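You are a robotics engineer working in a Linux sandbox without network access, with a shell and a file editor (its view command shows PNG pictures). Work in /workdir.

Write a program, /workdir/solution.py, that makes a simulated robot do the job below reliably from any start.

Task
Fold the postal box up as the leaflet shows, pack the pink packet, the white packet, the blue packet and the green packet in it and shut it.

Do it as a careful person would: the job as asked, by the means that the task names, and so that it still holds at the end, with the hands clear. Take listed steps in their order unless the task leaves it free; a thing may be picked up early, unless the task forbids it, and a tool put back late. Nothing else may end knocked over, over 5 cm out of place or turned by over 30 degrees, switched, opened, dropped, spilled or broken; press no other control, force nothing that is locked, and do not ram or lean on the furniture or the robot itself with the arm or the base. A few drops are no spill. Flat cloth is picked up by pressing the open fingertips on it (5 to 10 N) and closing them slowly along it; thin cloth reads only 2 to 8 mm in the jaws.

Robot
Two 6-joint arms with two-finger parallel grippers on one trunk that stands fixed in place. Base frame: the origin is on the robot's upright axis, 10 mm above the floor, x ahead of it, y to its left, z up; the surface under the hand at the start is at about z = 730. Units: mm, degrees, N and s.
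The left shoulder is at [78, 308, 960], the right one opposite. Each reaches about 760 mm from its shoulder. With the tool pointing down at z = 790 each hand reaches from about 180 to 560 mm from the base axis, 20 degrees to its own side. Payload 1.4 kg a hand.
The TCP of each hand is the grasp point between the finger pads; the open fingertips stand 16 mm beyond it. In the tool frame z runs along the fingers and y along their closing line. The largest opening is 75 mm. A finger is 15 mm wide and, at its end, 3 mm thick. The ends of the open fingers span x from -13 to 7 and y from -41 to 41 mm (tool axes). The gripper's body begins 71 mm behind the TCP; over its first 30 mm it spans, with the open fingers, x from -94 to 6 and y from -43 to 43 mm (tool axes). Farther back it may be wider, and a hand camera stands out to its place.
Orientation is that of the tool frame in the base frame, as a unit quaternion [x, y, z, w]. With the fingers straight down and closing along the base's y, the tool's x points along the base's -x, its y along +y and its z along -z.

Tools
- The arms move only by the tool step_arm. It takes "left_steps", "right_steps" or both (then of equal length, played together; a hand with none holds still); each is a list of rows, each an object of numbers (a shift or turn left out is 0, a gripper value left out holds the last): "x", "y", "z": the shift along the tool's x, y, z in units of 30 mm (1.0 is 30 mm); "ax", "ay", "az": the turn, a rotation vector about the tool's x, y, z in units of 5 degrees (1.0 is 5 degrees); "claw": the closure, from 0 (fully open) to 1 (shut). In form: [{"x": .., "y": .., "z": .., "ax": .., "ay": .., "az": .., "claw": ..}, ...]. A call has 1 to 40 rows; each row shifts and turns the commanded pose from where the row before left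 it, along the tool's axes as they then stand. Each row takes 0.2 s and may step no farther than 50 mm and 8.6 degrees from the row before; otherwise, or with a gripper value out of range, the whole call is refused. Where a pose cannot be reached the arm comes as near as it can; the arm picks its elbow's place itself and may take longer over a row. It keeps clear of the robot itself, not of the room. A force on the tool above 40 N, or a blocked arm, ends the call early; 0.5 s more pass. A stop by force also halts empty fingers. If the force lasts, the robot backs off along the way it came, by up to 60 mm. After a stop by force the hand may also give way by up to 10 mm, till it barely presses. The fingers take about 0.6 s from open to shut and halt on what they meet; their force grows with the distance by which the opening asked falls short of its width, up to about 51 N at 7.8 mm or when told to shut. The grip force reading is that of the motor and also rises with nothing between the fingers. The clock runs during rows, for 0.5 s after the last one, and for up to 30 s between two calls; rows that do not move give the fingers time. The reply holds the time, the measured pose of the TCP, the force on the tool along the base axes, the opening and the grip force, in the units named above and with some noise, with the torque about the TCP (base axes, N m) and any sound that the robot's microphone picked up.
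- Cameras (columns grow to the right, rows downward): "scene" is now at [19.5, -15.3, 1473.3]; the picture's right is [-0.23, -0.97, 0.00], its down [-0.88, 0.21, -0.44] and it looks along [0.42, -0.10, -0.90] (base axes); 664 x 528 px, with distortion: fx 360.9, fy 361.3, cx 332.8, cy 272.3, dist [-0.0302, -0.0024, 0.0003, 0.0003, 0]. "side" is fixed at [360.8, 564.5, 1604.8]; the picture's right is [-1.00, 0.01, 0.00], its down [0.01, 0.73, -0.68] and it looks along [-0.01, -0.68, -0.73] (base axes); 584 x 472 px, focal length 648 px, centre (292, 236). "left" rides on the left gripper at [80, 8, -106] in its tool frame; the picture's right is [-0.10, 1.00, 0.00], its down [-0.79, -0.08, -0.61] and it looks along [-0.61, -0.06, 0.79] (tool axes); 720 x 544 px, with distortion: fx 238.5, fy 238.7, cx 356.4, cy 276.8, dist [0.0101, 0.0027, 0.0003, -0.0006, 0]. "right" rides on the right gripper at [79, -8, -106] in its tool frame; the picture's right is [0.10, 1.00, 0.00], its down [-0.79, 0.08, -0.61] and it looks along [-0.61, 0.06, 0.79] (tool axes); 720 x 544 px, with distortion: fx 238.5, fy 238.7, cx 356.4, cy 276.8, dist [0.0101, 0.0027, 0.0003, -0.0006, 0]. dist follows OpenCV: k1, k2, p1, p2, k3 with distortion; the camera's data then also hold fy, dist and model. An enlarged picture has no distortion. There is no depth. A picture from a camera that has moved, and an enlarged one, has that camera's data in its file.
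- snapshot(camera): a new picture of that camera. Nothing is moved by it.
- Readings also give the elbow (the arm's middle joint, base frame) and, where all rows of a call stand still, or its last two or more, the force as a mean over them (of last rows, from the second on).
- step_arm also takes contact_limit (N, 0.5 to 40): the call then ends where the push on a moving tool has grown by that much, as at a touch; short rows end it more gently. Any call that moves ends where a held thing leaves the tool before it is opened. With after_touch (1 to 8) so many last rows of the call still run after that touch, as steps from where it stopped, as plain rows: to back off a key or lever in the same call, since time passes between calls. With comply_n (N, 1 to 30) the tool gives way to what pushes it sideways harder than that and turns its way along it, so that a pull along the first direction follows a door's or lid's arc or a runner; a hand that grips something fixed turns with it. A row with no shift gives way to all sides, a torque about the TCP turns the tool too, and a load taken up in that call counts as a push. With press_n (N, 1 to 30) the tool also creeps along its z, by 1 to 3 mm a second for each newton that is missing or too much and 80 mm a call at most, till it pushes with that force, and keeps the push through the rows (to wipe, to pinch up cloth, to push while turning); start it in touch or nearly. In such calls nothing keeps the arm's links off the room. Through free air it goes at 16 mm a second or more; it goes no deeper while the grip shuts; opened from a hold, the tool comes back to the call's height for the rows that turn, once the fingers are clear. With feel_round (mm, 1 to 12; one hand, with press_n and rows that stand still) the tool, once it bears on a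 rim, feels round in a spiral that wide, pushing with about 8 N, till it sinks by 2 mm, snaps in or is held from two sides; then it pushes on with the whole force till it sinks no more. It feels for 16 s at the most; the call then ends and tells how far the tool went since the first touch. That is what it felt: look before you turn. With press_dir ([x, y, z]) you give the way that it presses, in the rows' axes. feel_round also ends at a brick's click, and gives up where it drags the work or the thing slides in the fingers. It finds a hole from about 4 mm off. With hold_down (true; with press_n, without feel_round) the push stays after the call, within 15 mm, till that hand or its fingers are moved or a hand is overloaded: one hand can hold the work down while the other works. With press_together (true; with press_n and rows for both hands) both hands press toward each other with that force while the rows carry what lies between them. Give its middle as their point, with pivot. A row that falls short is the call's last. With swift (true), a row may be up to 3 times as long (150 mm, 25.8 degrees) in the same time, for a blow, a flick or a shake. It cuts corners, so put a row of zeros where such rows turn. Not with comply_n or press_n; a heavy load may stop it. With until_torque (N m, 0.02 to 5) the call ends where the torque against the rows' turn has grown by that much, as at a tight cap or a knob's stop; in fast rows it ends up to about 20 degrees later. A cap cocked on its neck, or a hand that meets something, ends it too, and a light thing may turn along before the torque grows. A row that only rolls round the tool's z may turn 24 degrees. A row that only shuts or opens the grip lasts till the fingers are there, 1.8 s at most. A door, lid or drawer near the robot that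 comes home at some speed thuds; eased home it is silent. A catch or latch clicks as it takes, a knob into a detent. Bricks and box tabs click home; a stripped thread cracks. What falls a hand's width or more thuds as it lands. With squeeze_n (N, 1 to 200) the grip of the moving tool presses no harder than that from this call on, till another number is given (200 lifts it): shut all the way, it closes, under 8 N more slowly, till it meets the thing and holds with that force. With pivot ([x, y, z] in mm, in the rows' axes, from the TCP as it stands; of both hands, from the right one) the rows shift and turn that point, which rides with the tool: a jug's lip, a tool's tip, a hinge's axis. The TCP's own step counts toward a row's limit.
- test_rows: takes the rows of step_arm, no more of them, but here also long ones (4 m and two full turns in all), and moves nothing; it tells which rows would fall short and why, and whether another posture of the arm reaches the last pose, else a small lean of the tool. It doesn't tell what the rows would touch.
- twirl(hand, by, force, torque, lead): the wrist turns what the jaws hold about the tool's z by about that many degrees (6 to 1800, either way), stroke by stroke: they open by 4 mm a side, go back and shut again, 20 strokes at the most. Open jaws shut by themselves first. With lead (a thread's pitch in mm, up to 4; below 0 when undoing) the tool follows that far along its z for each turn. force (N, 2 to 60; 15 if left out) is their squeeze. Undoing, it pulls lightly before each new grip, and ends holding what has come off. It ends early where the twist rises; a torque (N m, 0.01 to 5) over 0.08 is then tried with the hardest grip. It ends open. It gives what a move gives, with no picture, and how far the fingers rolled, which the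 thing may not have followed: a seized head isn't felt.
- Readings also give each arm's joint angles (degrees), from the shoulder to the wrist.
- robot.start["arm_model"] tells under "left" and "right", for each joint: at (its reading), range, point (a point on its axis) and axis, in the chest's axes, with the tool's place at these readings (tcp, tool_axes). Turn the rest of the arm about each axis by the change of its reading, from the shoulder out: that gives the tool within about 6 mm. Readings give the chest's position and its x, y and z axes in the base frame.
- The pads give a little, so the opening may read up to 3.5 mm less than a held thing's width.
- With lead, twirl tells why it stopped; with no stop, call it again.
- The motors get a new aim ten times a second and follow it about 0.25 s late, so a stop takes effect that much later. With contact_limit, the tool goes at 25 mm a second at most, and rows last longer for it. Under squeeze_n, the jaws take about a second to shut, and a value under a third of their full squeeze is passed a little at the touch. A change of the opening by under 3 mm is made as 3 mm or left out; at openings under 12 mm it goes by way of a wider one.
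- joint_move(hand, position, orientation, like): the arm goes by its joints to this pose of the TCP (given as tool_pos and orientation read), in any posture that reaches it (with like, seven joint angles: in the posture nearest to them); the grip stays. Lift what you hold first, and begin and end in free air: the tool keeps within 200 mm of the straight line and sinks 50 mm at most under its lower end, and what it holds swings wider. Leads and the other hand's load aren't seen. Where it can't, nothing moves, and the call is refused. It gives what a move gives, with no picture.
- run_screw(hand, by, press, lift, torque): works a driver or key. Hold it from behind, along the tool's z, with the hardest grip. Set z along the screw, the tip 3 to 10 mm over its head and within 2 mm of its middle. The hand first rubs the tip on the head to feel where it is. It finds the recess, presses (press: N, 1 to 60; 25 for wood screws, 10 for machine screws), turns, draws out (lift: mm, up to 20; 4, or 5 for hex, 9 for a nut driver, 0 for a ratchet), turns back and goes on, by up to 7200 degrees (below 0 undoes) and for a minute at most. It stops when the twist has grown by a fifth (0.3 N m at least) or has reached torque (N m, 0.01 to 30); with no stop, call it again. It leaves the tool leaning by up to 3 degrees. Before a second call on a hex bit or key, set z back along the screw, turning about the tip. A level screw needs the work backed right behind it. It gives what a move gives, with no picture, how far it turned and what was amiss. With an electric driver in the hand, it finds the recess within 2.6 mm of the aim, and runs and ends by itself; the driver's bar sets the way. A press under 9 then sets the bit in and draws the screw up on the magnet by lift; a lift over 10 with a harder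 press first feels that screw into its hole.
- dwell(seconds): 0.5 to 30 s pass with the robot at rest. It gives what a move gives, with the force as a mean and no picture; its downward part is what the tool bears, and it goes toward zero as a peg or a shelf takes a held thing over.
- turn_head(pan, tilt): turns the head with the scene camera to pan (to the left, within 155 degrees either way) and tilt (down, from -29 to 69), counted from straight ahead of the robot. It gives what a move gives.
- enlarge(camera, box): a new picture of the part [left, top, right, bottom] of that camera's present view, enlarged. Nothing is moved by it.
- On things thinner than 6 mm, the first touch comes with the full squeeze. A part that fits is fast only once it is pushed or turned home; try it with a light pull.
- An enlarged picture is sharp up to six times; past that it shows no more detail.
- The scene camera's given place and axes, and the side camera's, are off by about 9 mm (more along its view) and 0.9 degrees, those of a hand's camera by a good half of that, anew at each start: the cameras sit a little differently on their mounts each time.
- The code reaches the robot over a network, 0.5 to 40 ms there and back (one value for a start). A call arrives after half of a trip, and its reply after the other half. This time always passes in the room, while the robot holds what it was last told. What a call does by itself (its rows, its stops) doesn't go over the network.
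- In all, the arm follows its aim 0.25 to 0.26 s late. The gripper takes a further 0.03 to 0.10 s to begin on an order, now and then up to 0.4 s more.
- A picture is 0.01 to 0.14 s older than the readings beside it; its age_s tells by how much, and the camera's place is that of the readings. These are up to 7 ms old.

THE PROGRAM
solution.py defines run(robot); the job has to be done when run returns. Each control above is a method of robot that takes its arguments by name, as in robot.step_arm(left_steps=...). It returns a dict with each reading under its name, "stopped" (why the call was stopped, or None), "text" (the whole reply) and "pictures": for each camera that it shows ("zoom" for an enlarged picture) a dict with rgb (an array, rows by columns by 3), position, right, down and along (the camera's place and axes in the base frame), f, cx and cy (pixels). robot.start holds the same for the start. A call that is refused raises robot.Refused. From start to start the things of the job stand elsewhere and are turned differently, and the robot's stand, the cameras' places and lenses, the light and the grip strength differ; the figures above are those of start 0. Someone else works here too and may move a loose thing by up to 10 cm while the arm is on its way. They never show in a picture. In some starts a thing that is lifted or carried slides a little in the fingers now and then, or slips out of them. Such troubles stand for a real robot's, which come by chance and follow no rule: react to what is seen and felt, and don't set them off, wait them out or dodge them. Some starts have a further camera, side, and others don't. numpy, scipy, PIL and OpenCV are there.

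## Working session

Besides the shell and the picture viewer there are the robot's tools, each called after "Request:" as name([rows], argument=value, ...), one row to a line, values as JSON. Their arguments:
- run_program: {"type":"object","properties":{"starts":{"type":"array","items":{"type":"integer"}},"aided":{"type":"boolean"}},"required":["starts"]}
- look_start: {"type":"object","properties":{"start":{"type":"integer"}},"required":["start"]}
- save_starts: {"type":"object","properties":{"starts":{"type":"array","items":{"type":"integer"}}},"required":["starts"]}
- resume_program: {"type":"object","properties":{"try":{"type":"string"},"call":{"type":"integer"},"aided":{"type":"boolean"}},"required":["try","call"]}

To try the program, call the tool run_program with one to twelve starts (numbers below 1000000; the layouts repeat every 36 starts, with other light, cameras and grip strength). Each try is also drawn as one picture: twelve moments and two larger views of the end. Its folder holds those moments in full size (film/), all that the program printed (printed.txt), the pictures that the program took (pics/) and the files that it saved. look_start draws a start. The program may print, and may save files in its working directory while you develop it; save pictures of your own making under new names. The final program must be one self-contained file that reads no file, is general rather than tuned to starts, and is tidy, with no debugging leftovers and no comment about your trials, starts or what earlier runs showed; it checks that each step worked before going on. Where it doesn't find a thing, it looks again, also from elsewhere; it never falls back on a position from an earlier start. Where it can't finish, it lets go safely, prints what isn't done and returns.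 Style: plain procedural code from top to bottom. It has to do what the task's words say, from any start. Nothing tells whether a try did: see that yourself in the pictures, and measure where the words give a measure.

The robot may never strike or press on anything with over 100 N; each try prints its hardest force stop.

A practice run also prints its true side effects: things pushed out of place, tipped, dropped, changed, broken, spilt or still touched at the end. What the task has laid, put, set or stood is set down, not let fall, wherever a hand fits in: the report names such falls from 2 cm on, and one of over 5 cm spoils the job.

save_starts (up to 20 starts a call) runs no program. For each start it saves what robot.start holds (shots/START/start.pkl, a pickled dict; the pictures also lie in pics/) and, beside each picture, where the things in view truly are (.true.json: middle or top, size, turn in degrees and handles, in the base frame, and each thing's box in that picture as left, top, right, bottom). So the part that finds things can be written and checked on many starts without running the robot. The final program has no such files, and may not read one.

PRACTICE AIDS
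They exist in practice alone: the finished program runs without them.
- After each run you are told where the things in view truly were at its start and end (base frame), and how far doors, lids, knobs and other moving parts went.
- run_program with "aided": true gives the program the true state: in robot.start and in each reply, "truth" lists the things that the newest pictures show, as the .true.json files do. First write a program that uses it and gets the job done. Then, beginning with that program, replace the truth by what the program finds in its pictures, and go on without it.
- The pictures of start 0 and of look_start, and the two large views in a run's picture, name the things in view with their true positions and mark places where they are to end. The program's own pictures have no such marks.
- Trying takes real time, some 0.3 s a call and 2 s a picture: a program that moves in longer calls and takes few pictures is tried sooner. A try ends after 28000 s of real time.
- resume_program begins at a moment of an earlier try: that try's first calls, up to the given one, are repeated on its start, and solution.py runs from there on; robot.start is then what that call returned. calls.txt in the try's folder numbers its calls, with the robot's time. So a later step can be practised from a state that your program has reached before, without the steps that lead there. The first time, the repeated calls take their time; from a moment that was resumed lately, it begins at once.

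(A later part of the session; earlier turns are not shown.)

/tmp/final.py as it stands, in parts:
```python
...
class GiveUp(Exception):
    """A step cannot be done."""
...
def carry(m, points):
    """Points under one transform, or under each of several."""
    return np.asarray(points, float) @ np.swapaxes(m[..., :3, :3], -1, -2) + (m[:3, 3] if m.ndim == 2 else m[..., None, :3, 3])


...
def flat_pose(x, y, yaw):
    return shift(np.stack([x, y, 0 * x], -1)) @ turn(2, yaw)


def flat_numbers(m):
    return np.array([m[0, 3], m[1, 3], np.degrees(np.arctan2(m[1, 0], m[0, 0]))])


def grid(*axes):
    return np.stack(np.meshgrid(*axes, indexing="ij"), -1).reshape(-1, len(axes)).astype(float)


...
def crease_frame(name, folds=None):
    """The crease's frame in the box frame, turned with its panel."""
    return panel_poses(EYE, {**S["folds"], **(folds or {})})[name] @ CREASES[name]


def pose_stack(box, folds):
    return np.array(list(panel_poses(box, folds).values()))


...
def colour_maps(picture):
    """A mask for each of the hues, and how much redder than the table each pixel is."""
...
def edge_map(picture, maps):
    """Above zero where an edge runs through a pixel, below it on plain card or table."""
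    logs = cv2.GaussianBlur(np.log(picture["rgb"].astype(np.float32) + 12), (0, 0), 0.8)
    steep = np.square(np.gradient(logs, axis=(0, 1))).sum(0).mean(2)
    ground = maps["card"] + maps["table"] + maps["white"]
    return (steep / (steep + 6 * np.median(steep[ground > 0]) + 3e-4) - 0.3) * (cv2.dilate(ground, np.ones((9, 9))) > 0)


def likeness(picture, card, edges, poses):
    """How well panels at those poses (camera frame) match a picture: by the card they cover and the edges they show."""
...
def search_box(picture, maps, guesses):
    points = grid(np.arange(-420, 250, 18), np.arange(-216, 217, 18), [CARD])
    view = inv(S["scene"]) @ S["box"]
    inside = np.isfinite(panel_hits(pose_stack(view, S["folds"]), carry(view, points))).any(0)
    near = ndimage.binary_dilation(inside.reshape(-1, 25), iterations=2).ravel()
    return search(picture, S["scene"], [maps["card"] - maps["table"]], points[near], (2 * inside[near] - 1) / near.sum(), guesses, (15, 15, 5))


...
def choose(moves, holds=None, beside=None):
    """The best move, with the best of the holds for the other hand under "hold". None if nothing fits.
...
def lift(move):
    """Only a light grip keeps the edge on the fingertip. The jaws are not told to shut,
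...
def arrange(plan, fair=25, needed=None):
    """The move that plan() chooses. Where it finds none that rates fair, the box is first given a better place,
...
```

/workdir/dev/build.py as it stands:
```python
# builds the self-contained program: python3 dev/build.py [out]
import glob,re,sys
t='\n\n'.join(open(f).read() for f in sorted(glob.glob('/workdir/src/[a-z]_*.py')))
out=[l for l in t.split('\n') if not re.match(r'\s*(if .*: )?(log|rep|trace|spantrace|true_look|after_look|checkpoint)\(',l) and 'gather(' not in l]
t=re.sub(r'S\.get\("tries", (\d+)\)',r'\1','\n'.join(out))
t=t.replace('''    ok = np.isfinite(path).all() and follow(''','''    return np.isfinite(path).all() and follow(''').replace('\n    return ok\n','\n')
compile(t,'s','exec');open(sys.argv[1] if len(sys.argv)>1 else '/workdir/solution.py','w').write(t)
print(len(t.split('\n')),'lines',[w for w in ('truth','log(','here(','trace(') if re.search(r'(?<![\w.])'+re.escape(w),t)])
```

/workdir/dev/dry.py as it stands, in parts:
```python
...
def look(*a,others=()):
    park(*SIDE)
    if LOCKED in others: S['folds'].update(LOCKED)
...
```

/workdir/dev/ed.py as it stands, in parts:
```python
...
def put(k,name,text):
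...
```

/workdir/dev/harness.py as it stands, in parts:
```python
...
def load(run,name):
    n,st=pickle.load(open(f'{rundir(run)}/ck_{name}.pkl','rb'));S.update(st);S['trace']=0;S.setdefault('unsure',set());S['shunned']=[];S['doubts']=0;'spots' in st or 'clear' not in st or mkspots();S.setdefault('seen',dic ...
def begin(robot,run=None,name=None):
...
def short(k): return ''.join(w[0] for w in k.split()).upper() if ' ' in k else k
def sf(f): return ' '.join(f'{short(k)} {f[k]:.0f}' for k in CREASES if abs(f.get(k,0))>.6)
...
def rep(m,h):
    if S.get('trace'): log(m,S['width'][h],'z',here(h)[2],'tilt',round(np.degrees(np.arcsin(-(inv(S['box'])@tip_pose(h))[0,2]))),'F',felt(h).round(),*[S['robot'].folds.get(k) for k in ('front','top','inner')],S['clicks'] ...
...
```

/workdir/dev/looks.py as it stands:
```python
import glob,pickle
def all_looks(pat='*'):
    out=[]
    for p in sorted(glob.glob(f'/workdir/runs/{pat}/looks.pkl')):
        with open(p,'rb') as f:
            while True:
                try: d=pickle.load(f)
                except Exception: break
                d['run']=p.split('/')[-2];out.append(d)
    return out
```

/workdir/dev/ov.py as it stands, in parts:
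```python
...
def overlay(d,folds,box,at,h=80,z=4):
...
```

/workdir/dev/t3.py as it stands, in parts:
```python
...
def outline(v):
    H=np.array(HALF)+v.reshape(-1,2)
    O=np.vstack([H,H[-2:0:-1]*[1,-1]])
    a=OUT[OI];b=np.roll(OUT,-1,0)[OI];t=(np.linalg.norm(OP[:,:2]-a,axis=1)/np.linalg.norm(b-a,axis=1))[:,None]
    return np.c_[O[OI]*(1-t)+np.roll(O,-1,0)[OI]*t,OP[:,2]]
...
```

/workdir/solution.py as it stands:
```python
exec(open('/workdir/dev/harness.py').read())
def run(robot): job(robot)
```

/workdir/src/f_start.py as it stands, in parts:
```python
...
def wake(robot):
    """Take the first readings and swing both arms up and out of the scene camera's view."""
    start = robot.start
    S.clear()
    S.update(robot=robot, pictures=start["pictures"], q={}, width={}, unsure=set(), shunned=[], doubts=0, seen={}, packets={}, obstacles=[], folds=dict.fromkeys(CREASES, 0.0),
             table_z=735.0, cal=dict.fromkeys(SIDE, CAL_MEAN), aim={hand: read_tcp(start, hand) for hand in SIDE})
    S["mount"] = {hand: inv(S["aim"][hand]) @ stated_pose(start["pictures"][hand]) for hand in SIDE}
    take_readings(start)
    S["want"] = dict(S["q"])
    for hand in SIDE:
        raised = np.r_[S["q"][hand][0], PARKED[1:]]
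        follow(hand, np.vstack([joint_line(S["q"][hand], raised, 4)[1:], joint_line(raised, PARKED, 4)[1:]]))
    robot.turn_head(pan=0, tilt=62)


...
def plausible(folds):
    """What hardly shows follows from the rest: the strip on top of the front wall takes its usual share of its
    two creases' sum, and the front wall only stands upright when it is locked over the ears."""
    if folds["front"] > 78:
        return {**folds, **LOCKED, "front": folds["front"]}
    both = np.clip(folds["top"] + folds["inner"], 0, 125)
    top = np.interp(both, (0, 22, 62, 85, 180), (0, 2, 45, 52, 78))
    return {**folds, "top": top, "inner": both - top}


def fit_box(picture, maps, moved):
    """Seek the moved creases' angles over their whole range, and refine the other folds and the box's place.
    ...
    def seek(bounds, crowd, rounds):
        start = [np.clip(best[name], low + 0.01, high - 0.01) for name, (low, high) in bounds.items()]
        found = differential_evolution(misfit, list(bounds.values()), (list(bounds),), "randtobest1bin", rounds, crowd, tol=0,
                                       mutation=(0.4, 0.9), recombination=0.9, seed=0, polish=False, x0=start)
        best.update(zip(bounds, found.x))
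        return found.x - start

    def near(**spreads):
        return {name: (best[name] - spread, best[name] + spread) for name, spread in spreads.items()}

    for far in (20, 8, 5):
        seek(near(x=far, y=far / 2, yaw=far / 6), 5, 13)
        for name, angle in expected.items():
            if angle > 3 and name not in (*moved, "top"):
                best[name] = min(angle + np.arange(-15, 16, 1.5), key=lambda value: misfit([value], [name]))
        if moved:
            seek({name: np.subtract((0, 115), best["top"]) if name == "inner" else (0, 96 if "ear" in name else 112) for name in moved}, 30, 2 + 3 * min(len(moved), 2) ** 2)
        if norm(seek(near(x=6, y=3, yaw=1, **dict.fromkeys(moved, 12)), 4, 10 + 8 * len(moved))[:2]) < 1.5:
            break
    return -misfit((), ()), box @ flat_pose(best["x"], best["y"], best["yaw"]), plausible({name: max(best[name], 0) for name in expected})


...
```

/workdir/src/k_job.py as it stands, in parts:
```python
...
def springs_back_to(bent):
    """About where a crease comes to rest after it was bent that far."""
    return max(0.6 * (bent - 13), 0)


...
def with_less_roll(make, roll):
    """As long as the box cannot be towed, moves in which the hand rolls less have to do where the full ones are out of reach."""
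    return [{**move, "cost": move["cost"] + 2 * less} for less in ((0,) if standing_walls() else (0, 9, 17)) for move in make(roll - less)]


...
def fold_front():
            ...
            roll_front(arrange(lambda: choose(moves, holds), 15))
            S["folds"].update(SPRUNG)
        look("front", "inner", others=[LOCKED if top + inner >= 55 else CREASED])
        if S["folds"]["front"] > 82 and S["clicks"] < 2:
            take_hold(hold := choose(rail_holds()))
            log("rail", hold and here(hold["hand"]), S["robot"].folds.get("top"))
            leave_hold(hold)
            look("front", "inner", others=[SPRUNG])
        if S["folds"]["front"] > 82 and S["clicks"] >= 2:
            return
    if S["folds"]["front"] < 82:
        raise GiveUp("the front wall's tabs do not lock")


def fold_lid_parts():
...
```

View /tmp/a.png

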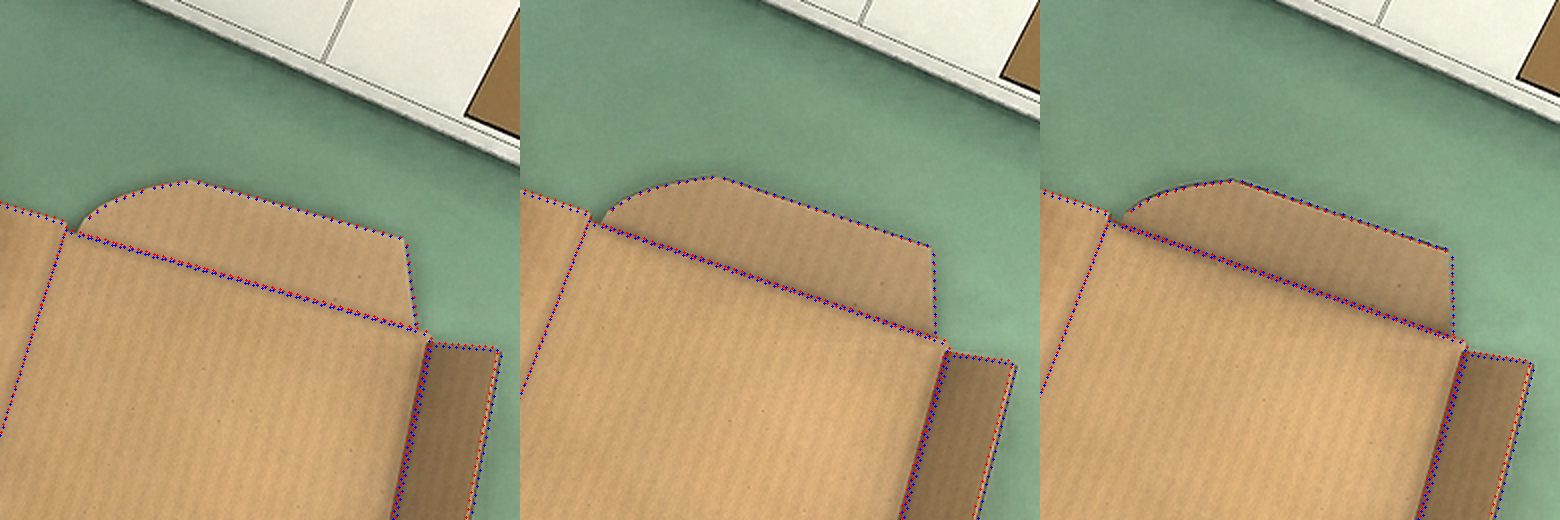

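```bash
cd /workdir/dev && cat ed.py && cat > e_.py <<'E'
from ed import *
rep('f','''    if folds["front"] > 78:
        return {**folds, **LOCKED, "front": folds["front"]}
''','''    folds = {name: min(angle, 93) if "ear" in name else angle for name, angle in {**folds, **S["locked"]}.items()}
    if folds["front"] > 78:
        return {**folds, **LOCKED, "front": folds["front"]}
''')
rep('f','''    S.update(robot=robot, pictures=start["pictures"], q={}, width={}, unsure=set(), shunned=[], doubts=0, seen={}, packets={}, obstacles=[], folds=dict.fromkeys(CREASES, 0.0),
             table_z=735.0, cal''','''    S.update(robot=robot, pictures=start["pictures"], q={}, width={}, unsure=set(), shunned=[], doubts=0,
             folds=dict.fromkeys(CREASES, 0.0), seen={}, locked={}, packets={}, obstacles=[],
             table_z=735.0, cal''')
rep('k','''        if S["folds"]["front"] > 82 and S["clicks"] >= 2:
            return
    if S["folds"]["front"] < 82:
        raise GiveUp("the front wall's tabs do not lock")
''','''        if S["folds"]["front"] > 82 and S["clicks"] >= 2:
            break
    if S["folds"]["front"] < 82:
        raise GiveUp("the front wall's tabs do not lock")
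    S["locked"] = LOCKED
''')
put('k','fold_up','''def twin_angle(name):
    """The other angle at which a panel shows the scene camera much the same outline."""
    _, out, up = carry(inv(S["box"] @ crease_frame(name)), S["scene"][:3, 3])
    return S["folds"][name] - 2 * np.degrees(np.arctan2(out, up))


def fold_up(name, least, wanted):
    """Lift a panel off the table and over-bend it until it stays at about the wanted angle."""
    misses = 0
    for _ in range(24):
        if (now := S["folds"][name]) >= least:
            return
        if now < 29 + 5 * (misses % 3):
            moves = with_less_roll(partial(lift_moves, name, (-1.6, -1.2, -2.6)[misses % 3]), 44)
            lift(move := {**arrange(lambda: choose(moves)), "seat": misses % 2 and now < 10})
            S["folds"][name] = 0.75 * now + 18
        else:
            moves = with_less_roll(partial(nip_moves, name, min(wanted / 0.6 + 18 + 6 * misses, 150 if "side" in name else 175)), 36)
            nip(move := {**arrange(lambda: choose(moves)), "linger": 6 * ("side" in name and now > 45)})
            S["folds"][name] = max(springs_back_to(move["folds"][name].max() - 9), now)
        look(name)
        misses = 0 if S["folds"][name] > now + 8 else misses + 1
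        least -= 1.5 * (now > 0.8 * least and misses > 0)
        if misses > 1:
            S["shunned"].append((move["hand"], move["path"][2]))
        if misses % 3 == 2 and min(S["folds"][name], twin_angle(name)) > 4:
            S["folds"][name] = twin_angle(name)
    raise GiveUp(f"the {name} does not stay up")
''')
E
python3 e_.py; sed -i "s/S.setdefault('unsure',set());/S.setdefault('unsure',set());S.setdefault('locked',LOCKED if st['folds']['front']>82 else {});/" harness.py; cat dry.py | head -60; cat > q_.py <<'E'
from ov import *
L=[d for d in all_looks('109_start116') if d['folds']['back']>5 or 'back' in d['moved']]
for d in L:
    S.update(scene=d['scene'],box=d['box'],folds={**d['folds'],**LOCKED},packets={},locked=LOCKED);p=d['picture'];maps=colour_maps(p)
    _,B,F=fit_box(p,maps,d['moved'])
    print(d['n'],flat_numbers(B).round(),flat_numbers(inv(d['truebox'])@B),' '.join(f"{short(k)} {F[k]:.0f}/{d['true'][k]:.0f}" for k in F if abs(F[k]-d['true'].get(k,F[k]))>3.5))
E
python3 q_.py
```

```text
# tiny edit helper: from ed import *; rep('h', old, new)
import glob
def path(k): return glob.glob(f'/workdir/src/{k}_*.py')[0] if len(k)==1 else k
def rep(k,a,b):
    p=path(k);s=open(p).read();assert s.count(a)==1,(s.count(a),a);open(p,'w').write(s.replace(a,b))
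def put(k,name,text):
    "replace top-level def name (or append)"
    import re
    p=path(k);s=open(p).read();m=re.search(r'^def '+name+r'\(.*?(?=^\S|\Z)',s,re.S|re.M) if name else None
    text=text.strip('\n')
    if m: s=s[:m.start()]+(text+'\n\n\n' if text else '')+s[m.end():]
    else: assert not name,name;s=s.rstrip('\n')+'\n\n\n'+text
    open(p,'w').write(s.rstrip('\n')+'\n')
# dry run against a kinematic stand-in: dry.py [nchars] runs solution.py; dry.py L 3 4 5 runs the job on layouts
import os,sys,time
src=open('/workdir/solution.py').read()
exec(src);exec(open('/workdir/dev/fakesurvey.py').read())
class Fake:
    Refused=RuntimeError
    start={'truth':[]}
    def __init__(s): s.p=None;s.sq=200
    def rep(s):
        if s.p is None: s.p={h:foot(h)@arm_frames(h,S['q'][h])[-1] for h in SIDE};s.w=dict(S['width'])
        r={'stopped':None,'text':'','truth':[],'pictures':{}}
        for h in SIDE:
            q=arm_joints(h,inv(foot(h))@s.p[h]);assert np.isfinite(q).all(),'unreachable'
            r.update({h+'_tool_pos':s.p[h][:3,3],h+'_orientation':Rotation.from_matrix(s.p[h][:3,:3]).as_quat(),h+'_joint angles':np.insert(q,2,0),h+'_width':s.w[h],h+'_finger_force':0,h+'_ft_force':np.zeros(3)})
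        return r
    def step_arm(s,**k):
        s.rep()
        for h in SIDE:
            rows=k.get(h+'_steps') or []
            assert len(rows)<=40
            for r in rows:
                if 'squeeze_n' in k: s.sq=k['squeeze_n']
                if 'claw' in r: s.w[h]=max(75*(1-r['claw']),42 if s.sq==16 else 2.3)
            if rows: s.p[h]=foot(h)@arm_frames(h,S['want'][h])[-1]
        return s.rep()
    def __getattr__(s,n): return lambda **k:s.rep()
def look(*a,others=()):
    park(*SIDE)
    if LOCKED in others: S['folds'].update(LOCKED)
def look_at_packets(): park(*SIDE)
def calibrate(h): return True
def lies_there(m): park(OTHER[m['hand']]);begin_move(m);return True
def seat_tabs(*a): S['clicks']=2
_bt=bear_through
def bear_through(*a,**k): return _bt(*a,**k) or bool(k.get('sinking'))
_dp=draw_packet
def draw_packet(m): _dp(m);S['packets'][m['name']]=shift((S['box']@(m['tips'][-2]-m['tips'][2]))[:3,3])@S['packets'][m['name']]
def survey(robot): fake_survey(LAYOUT);mkspots()
LAYOUT=int(os.environ.get('FROM',26))
if sys.argv[1:2]==['L']:
    for LAYOUT in map(int,sys.argv[2:]):
        os.makedirs(f'/tmp/dry/{LAYOUT}',exist_ok=True);os.chdir(f'/tmp/dry/{LAYOUT}');t=time.time();S.clear()
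        job(Fake());o=open('o.txt').read().split('\n')
        sc=[(float(l.split()[3]),l.split()[1]) for l in o if l.split()[1:2] and l.split()[1] in('lift','nip','push','lead','roll','shut')]
        print(LAYOUT,round(time.time()-t),'s',*[f"{k} {sum(' '+k+' ' in l for l in o)}" for k in('place','tow','aside','draw')],'low',*[f'{k}{v:.0f}' for v,k in sorted(sc)[:3]],'|',o[-3][:60] if 'GIVEUP' in o[-3] else 'ok',[l.split()[2] for l in o if 'DONE' in l][-1:],flush=True)
else:
    os.makedirs('/tmp/dry',exist_ok=True);os.chdir('/tmp/dry');t=time.time()
    try: run(Fake())
    finally: print(open('o.txt').read()[-int(sys.argv[1]) if len(sys.argv)>1 else -1500:],'dry time',round(time.time()-t,1))
1058 [330. -24.  91.] [-1.5 -1.6 -0.7] flap 59/54
1068 [428.  26.  77.] [-2.1 -0.9 -1.2] flap 58/54
1084 [431.  34.  78.] [-1.2 -1.7  0.1] LW 94/90
1095 [408. -54.  76.] [-8.5 -0.7 -2.4] back 31/23 RBE 92/84 LW 97/90
1139 [416. -40.  78.] [-1.8 -1.  -0.6] inner 102/98
1147 [410. -57.  60.] [-7.7 -0.9 -0.5] RBE 91/85 LW 94/90
1187 [462.  -0.  47.] [-8.8 -0.9 -1.5] RBE 93/85 LW 96/90
1195 [465.   7.  46.] [-9.5 -1.2 -0.8] back 31/27 flap 49/53 RBE 93/85 LW 97/90
1274 [469.  14.  46.] [-0.3 -1.4 -0.4] flap 43/86 RW 82/88 LBE 83/90 LW 97/90
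```

```bash
cd /workdir/dev && cat > q_.py <<'E'
from ov import *
L=[d for d in all_looks('109_start116') if d['n'] in (1187,)]
ims=[]
for d in L:
    S.update(scene=d['scene'],box=d['box'],folds={**d['folds'],**LOCKED},packets={},locked=LOCKED);p=d['picture'];maps=colour_maps(p)
    card=maps["card"] - maps["table"] - maps["white"];edges=edge_map(p,maps)
    lk=lambda b,f:likeness(p,card,edges,pose_stack(inv(S['scene'])@b,f))
    b0=search_box(p, maps, flat_numbers(S["box"]) + grid((-20, 0, 20), (-20, 0, 20), (-6, 0, 6)))[0]
    _,B,F=fit_box(p,maps,d['moved']);tf={**F,**d['true']}
    r=differential_evolution(lambda x:-lk(d['truebox']@flat_pose(*x),tf),[(-6,6),(-6,6),(-1.5,1.5)],maxiter=15,popsize=8,polish=False,tol=0)
    print(sf(F),'|',sf(d['true']),flat_numbers(inv(d['truebox'])@b0),lk(B,F),r.x,-r.fun)
    ims+=[overlay(d,F,B,(-90,0,30),290,1),overlay(d,tf,d['truebox']@flat_pose(*r.x),(-90,0,30),290,1)]
cv2.imwrite('/tmp/a.png',np.hstack(ims)[...,::-1])
E
python3 q_.py
```

```text
front 90 top 78 inner 102 back 31 flap 50 RS 89 RFE 90 RBE 93 RW 87 LS 89 LFE 90 LBE 89 LW 96 | front 90 top 78 inner 101 back 27 lid -2 flap 53 RS 90 RFE 90 RBE 85 RW 87 LS 89 LFE 90 LBE 92 LW 90 [ 5.4  2.6 -1.7] 14604.313477128744 [-0.5 -0.9 -0.7] 15419.680404096844
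```

View /tmp/a.png

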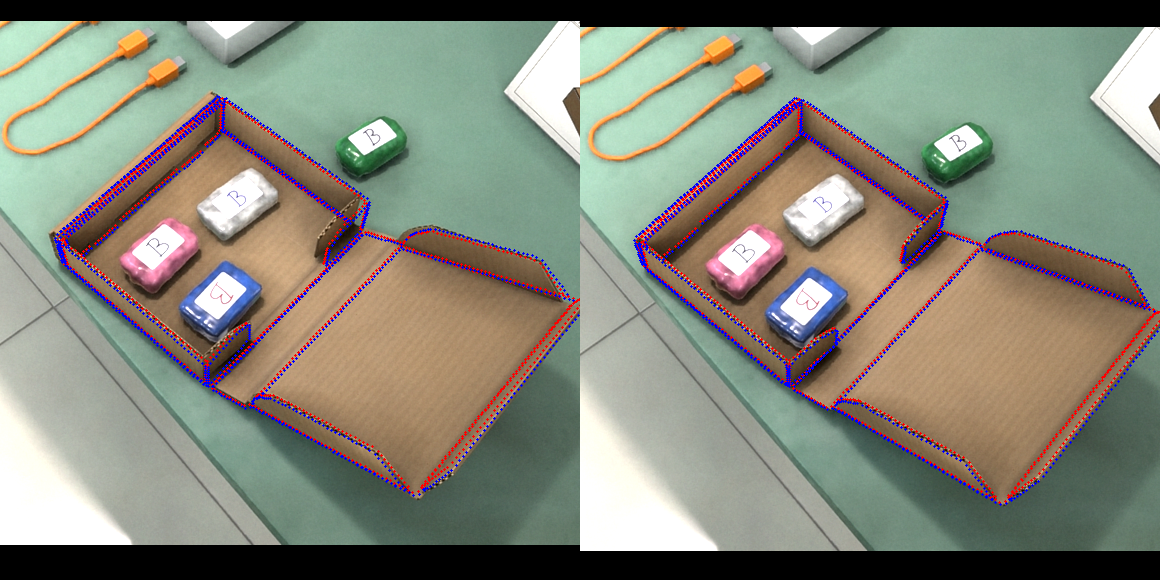

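```bash
cd /workdir/dev && cat > e_.py <<'E'
from ed import *
rep('f','''        seek(near(x=far, y=far / 2, yaw=far / 6), 5, 13)
''','''        seek(near(x=far, y=far / 2, yaw=far / 6), 5, 13)
        if 3 < best["back"] < 70:
            seek(near(x=far / 2 + 5, y=3, yaw=2, back=far / 3 + 2, lid=3), 6, 22)
''')
E
python3 e_.py; cat > q_.py <<'E'
from ov import *
L=[d for d in all_looks('109_start'+sys.argv[1]) if (d['folds']['back']>5 or 'back' in d['moved']) and d['folds']['back']<80]
for d in L:
    t=time.time()
    S.update(scene=d['scene'],box=d['box'],folds={**d['folds'],**LOCKED},packets={},locked=LOCKED);p=d['picture'];maps=colour_maps(p)
    _,B,F=fit_box(p,maps,d['moved'])
    print(d['run'][-3:],d['n'],flat_numbers(inv(d['truebox'])@B),' '.join(f"{short(k)} {F[k]:.0f}/{d['true'][k]:.0f}" for k in F if abs(F[k]-d['true'].get(k,F[k]))>3.5),end=' | ')
print(time.time()-t)
E
export OMP_NUM_THREADS=1; python3 q_.py '11[046]' > /tmp/o1 & python3 q_.py '1[3-6][57]' > /tmp/o2; wait; cat /tmp/o1 /tmp/o2
```

```text
110 932 [-1.6 -1.1 -0.3] back 9/13 lid 4/-1 LBE 89/84 | 110 955 [-0.9 -1.  -0.6] LBE 89/84 | 110 966 [-0.6 -0.9 -0.8]  | 114 826 [0.1 0.8 0.2]  | 114 849 [0.3 1.3 0.2] flap 52/56 | 116 1058 [-2.  -1.7 -0.4] flap 58/54 | 116 1068 [-2.  -1.2  0.1] flap 58/54 | 116 1084 [-1.3 -1.5  0.4] flap 58/53 | 116 1095 [-1.9 -1.4 -0.5]  | 116 1139 [-0.3 -1.2  0. ] inner 102/98 | 116 1147 [-1.2 -1.   0.2]  | 116 1187 [-0.7 -0.8 -0.6] LW 94/90 | 116 1195 [-1.  -1.4  0. ] lid 3/-2 LW 94/90 | 2.274125576019287
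135 915 [-1.4 -1.5 -0.2] inner 102/98 | 135 938 [-1.4 -1.4 -0.5] inner 102/98 LBE 87/84 | 147 985 [0.  2.  0.7] back 9/13 lid 4/-1 | 147 1008 [0.  1.9 0.3]  | 147 1019 [-0.5  1.6 -0.1]  | 147 1068 [-0.2  1.4  0.8]  | 167 932 [-0.5  0.1  0.2]  | 167 955 [-0.9  0.3 -0.2]  | 167 966 [ 0.2 -0.1 -0.2]  | 2.407270908355713
```

```bash
cd /workdir && cat dev/fakesurvey.py | head -20; sed -i 's/^def survey(robot): fake_survey(LAYOUT);mkspots()/def survey(robot): fake_survey(LAYOUT);mkspots();S["locked"]={}/' dev/dry.py; dev/dryall 7 11; python3 dev/build.py /tmp/final.py; python3 -m pyflakes /tmp/final.py 2>&1 | head
```

```text
import json
def fake_survey(s):
    p_=f'/workdir/dev/sv_{s}.pkl'
    if os.path.exists(p_): S.update(pickle.load(open(p_,'rb')),doubts=0);return
    st=pickle.load(open(f'/workdir/shots/{s}/start.pkl','rb'))
    th=json.load(open(f'/workdir/shots/{s}/pics/000_side.true.json'))['things']+json.load(open(f'/workdir/shots/{s}/pics/000_scene.true.json'))['things']
    r=S.get('robot');S.clear();S.update(robot=r,q={},width={},unsure=set(),shunned=[],cal=dict.fromkeys(SIDE,CAL_MEAN));truth_state(th);B=S['box'];S['table_z']=truebox(th)[0][2]-1.5
    S['folds']=dict.fromkeys(CREASES,0.);take_readings(st);S.pop('reply')
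    p=S['scene_picture']=st['pictures']['scene'];S['scene']=shift(0,0,-740)@stated_pose(p);S['box']=flat_pose(400,0,0);maps=colour_maps(p)
    b,sc=search_box(p,maps,flat_numbers(B)+grid((-20,0,20),(-20,0,20),(0,)))
    view,tr=fit_view(p,inv(S['scene'])@b,(12,8,5,4,3));S['scene']=B@inv(view);S['box']=B
    a=search_leaflet(p,maps);sc=S['scene'];p2=st['pictures']['side'];S['scene']=shift(0,0,-S['table_z'])@stated_pose(p2);b=search_leaflet(p2,colour_maps(p2));S['scene']=sc
    print(s,f'{a[1]:.2f} {b[1]:.2f} {norm((a[0]-b[0])[:3,3]):.0f}',end=' | ');map_table(max(a,b,key=lambda x:x[1])[0],p)
    S['q']=dict.fromkeys(SIDE,PARKED);S['want']=dict(S['q']);S['aim']={h:foot(h)@arm_frames(h,PARKED)[-1] for h in SIDE};S['things']=th
    pickle.dump({k:v for k,v in S.items() if k!='robot'},open(p_,'wb'))
7 82 s place 6 tow 6 aside 3 draw 0 low shut5 push24 lead26 | ok ['12']
11 155 s place 10 tow 6 aside 3 draw 4 low shut28 push32 roll32 | ok ['12']
2224 lines []
python3.13: No module named pyflakes
```

```bash
cd /workdir && sed -n '/^def sight_gaps/,/^def /p;/^def search_packet/,/^def /p' src/*.py; sed -n '/^def settle/,$p' src/e_room.py
```

```text
def search_packet(picture, camera, maps, name):
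    """A packet is a block of its colour with a white label on top, and table or card around it."""
    half = np.array(PACKETS[name]) / 2
    points = grid(np.arange(-55, 56, 5), np.arange(-45, 46, 5), [half[2]])
    beyond = (np.abs(points[:, :2]) - half[:2]).max(1)
    label = (np.abs(points[:, :2]) < (17, 12)).all(1)
    body, ring = (beyond < 0) & ~label, (beyond > 3) & (beyond < 18)
    points[label, 2] *= 2
    weights = np.c_[body / body.sum() - ring / ring.sum() + 0.3 * (name != "white") * label / label.sum(), 0.5 * label / label.sum(), ring / ring.sum() - body / body.sum()]
    spots = grid(np.arange(100, 900, 5), np.arange(-750, 750, 5), [half[2]]).reshape(160, 300, 3)
    ground = maps["table"] + maps["card"]
    steep = norm(spots - camera[:3, 3], axis=-1) < 1.9 * camera[2, 3]
    plan = steep * sample(maps[name], to_pixels(picture, carry(inv(camera), spots)))
    blob = (cv2.blur(plan, (11, 11)) - cv2.blur(plan, (25, 25)))[::2, ::2].ravel()
    spots = spots[::2, ::2].reshape(-1, 3)[np.argsort(-blob)[:1500]]
    spots = spots[np.argsort(sight_gaps(camera, spots) < 5, kind="stable")[:160]]
    guesses = np.vstack([grid([x], [y], np.arange(0, 180, 20)) for x, y, _ in spots])
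    return search(picture, camera, [maps[name], maps["white"], ground], points, weights / 2.5, guesses, (4, 4, 9))


def search_leaflet(picture, maps):
def sight_gaps(camera, points, count=len(ARM_BALLS)):
    """Millimetres by which a camera's lines of sight to points clear the leaflet and the first count balls of each arm."""
    lines = np.insert(np.linspace(points, camera[:3, 3], 40)[:32], 3, 0, -1)
    arms = np.vstack([robot_balls(hand, S["q"][hand], 75)[:count] for hand in SIDE])
    return np.min([ball_gaps(lines, arms)] + [block_gaps(lines, *block) for block in S["obstacles"]], (0, 1))


def joint_line(a, b, step):
def settle(hand):
    """A stop leaves the commanded pose only roughly known; a joint move on the spot sets it anew."""
    q = np.clip(S["q"][hand], JOINT_LOW + 3, JOINT_HIGH - 3)
    aim = foot(hand) @ arm_frames(hand, q)[-1]
    with suppress(S["robot"].Refused):
        take_readings(S["robot"].joint_move(hand=hand, position=aim[:3, 3].tolist(), like=np.insert(q, 2, 0).tolist(),
                                            orientation=Rotation.from_matrix(aim[:3, :3]).as_quat().tolist()))
        S["aim"][hand], S["want"][hand] = aim, q
        S["unsure"].remove(hand)
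    log("settle", hand in S["unsure"], np.abs(S["q"][hand] - q).max())


def travel(hand, goal):
    """Take an arm to joint angles goal through free air."""
    for _ in range(3):
        if hand in S["unsure"]:
            settle(hand)
        way = find_way(hand, goal)
        if way is None:
            break
        if follow(hand, joint_path([S["q"][hand], *way], 5)):
            return
    raise GiveUp(f"the {hand} arm finds no free way")


def park(*hands):
    for hand in sorted(hands, key=lambda hand: find_way(hand, PARKED) is None):
        if np.abs(S["want"][hand] - PARKED).max() > 2:
            travel(hand, PARKED)


# A move is a dict: hand, tips (fingertip poses in the box frame, the first in free air), widths,
# forces (box frame), touch, cost, and the folds or box poses that it brings about on the way.

def make_move(hand, tips, widths, touch, cost, forces=(0, 0, 0), **more):
    return dict(hand=hand, tips=np.array(tips), widths=np.broadcast_to(widths, len(tips)), touch=touch, cost=cost,
                forces=np.broadcast_to(forces, (len(tips), 3)), **more)


def misgiving(hand, path):
    """A cost for coming near postures in which something has gone wrong during this step."""
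    return sum(9 * np.exp(-cdist(path, [q], "sqeuclidean").min() / 500) for arm, q in S["shunned"] if arm == hand)


def within_reach(hand, moves, most):
    """That hand's moves which its joints allow, the most promising first."""
    own = [move for move in moves if move["hand"] == hand]
    for poses in (slice(2, 3), slice(None)):
        if not own:
            return []
        paths = tip_joints(hand, S["box"] @ np.array([move["tips"][poses] for move in own]))
        rooms = joint_room(paths).min(1)
        good = (rooms > 2) & (np.abs(np.diff(paths, axis=1)) < 100).all((1, 2))
        own = [move for move, ok in zip(own, good) if ok]
    found = [{**move, "path": path, "score": min(2 * room, 30) - move["cost"] - misgiving(hand, path)}
             for move, path, room in zip(own, paths[good], rooms[good])]
    return sorted(found, key=lambda move: -move["score"])[:most]


def with_room(moves):
    """Those of one hand's like moves that have room, each with its millimetres to spare and the balls it sweeps."""
    if not moves:
        return []
    hand, count = moves[0]["hand"], len(moves[0]["tips"])
    path, widths, forces = (np.concatenate([move[key] for move in moves]) for key in ("path", "widths", "forces"))
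    folds = {name: np.concatenate([np.broadcast_to(move["folds"][name], count) for move in moves])
             for name in moves[0].get("folds") or ()}
    boxes = np.concatenate([move["boxes"] for move in moves]) if "boxes" in moves[0] else EYE
    aims = path + force_lead(hand, path, forces @ S["box"][:3, :3].T)
    balls, aimed = robot_balls(hand, path, widths), robot_balls(hand, aims, widths)[:, OUTER_BALLS]
    plate = block_gaps(aimed[:, 1:], *trunk_blocks()[0]).min(1)
    spares = np.min([spare_room(balls, work_blocks(S["box"] @ boxes, folds), moves[0]["touch"]), plate - 12,
                     10 * np.minimum(aims - JOINT_LOW - [0, 0, 15, 0, 5, 0], JOINT_HIGH - [0, 0, 0, 0, 5, 0] - aims).min(1),
                     np.where(forces[:, 2] < -5, read_map("table", balls[:, BODY]) - 20, 30)], 0).reshape(-1, count).min(1)
    swept = np.stack([balls[:, OUTER_BALLS], aimed], 1).reshape(len(moves), count, -1, 4)
    return [{**move, "spare": min(spare, 30), "balls": own, "score": move["score"] - max(42 - gaps.min(), 0)}
            for move, spare, own, gaps in zip(moves, spares, swept, plate.reshape(-1, count)) if spare > 0]


def choose(moves, holds=None, beside=None):
    """The best move, with the best of the holds for the other hand under "hold". None if nothing fits.
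    It has to end clear of the balls beside."""
    best = {"score": -np.inf}
    for hand in SIDE:
        own = within_reach(hand, moves, 240)
        helps = with_room(within_reach(OTHER[hand], holds, 300)) if own and holds else []
        if holds and not helps:
            continue
        costs, spares = np.reshape([(30 - hold["score"], hold["spare"]) for hold in helps], (-1, 2)).T
        held = np.array([hold["balls"][-1] for hold in helps])
        ceiling = (spares - costs).max() if holds else 30
        while own and own[0]["score"] + ceiling > best["score"] + 3:
            for move in with_room(own[:20]):
                if beside is not None:
                    move["spare"] = min(move["spare"], ball_gaps(move["balls"][-3:], beside).min() - 18)
                scores = move["score"] + (np.minimum(move["spare"], spares) - costs if holds else np.r_[move["spare"]])
                hopeful = np.flatnonzero((scores > best["score"]) & (move["spare"] > 0))
                if holds and len(hopeful):
                    gaps = ball_gaps(held[hopeful, 4::3], move["balls"][1::3, 4:len(OUTER_BALLS)]).min(1) - 15
                    hopeful = hopeful[(gaps > 0) & (move["score"] + gaps - costs[hopeful] > best["score"])]
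                    gaps = ball_gaps(held[hopeful], move["balls"]).min(1) - 15
                    scores[hopeful] = np.minimum(scores[hopeful], move["score"] + gaps - costs[hopeful])
                    hopeful = hopeful[gaps > 0]
                if len(hopeful):
                    i = hopeful[scores[hopeful].argmax()]
                    best = {**move, "score": scores[i], "hold": helps[i] if holds else None}
            own = own[20:]
    return best if "hand" in best else None


def best_found(moves):
    return max(filter(None, moves), key=lambda move: move["score"], default=None)


def first_found(moves):
    return next(filter(None, moves), None)


def begin_move(move):
    """Bring the hand, with the right opening, to the move's first pose."""
    hand = move["hand"]
    if abs(S["width"][hand] - move["widths"][0]) > 2:
        set_jaws(hand, move["widths"][0])
    goal = tip_joints(hand, S["box"] @ move["tips"][0])
    travel(hand, goal if joint_room(goal) > -3 else move["path"][0])


def go_through(move, first, last, step=4.0, **options):
    """Play the move's poses first to last, with its forces, step mm a row."""
    tips, forces, widths = [], [], []
    for i in range(first, last + 1):
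        part = between(move["tips"][max(i - 1, 0)], move["tips"][i], step, min(step, 6))
        tips += part
        forces += list(np.linspace(move["forces"][max(i - 1, 0)], move["forces"][i], len(part) + 1)[1:])
        widths += list(np.linspace(move["widths"][max(i - 1, 0)], move["widths"][i], len(part) + 1)[1:])
    path = tip_joints(move["hand"], S["box"] @ np.array(tips))
    if not np.isfinite(path).all():
        return False
    options.setdefault("jaws", widths)
    return follow(move["hand"], path, np.array(forces) @ S["box"][:3, :3].T,
                  np.outer(widths, (0, move.get("finger", 0) / 2, 0)), **options)
```

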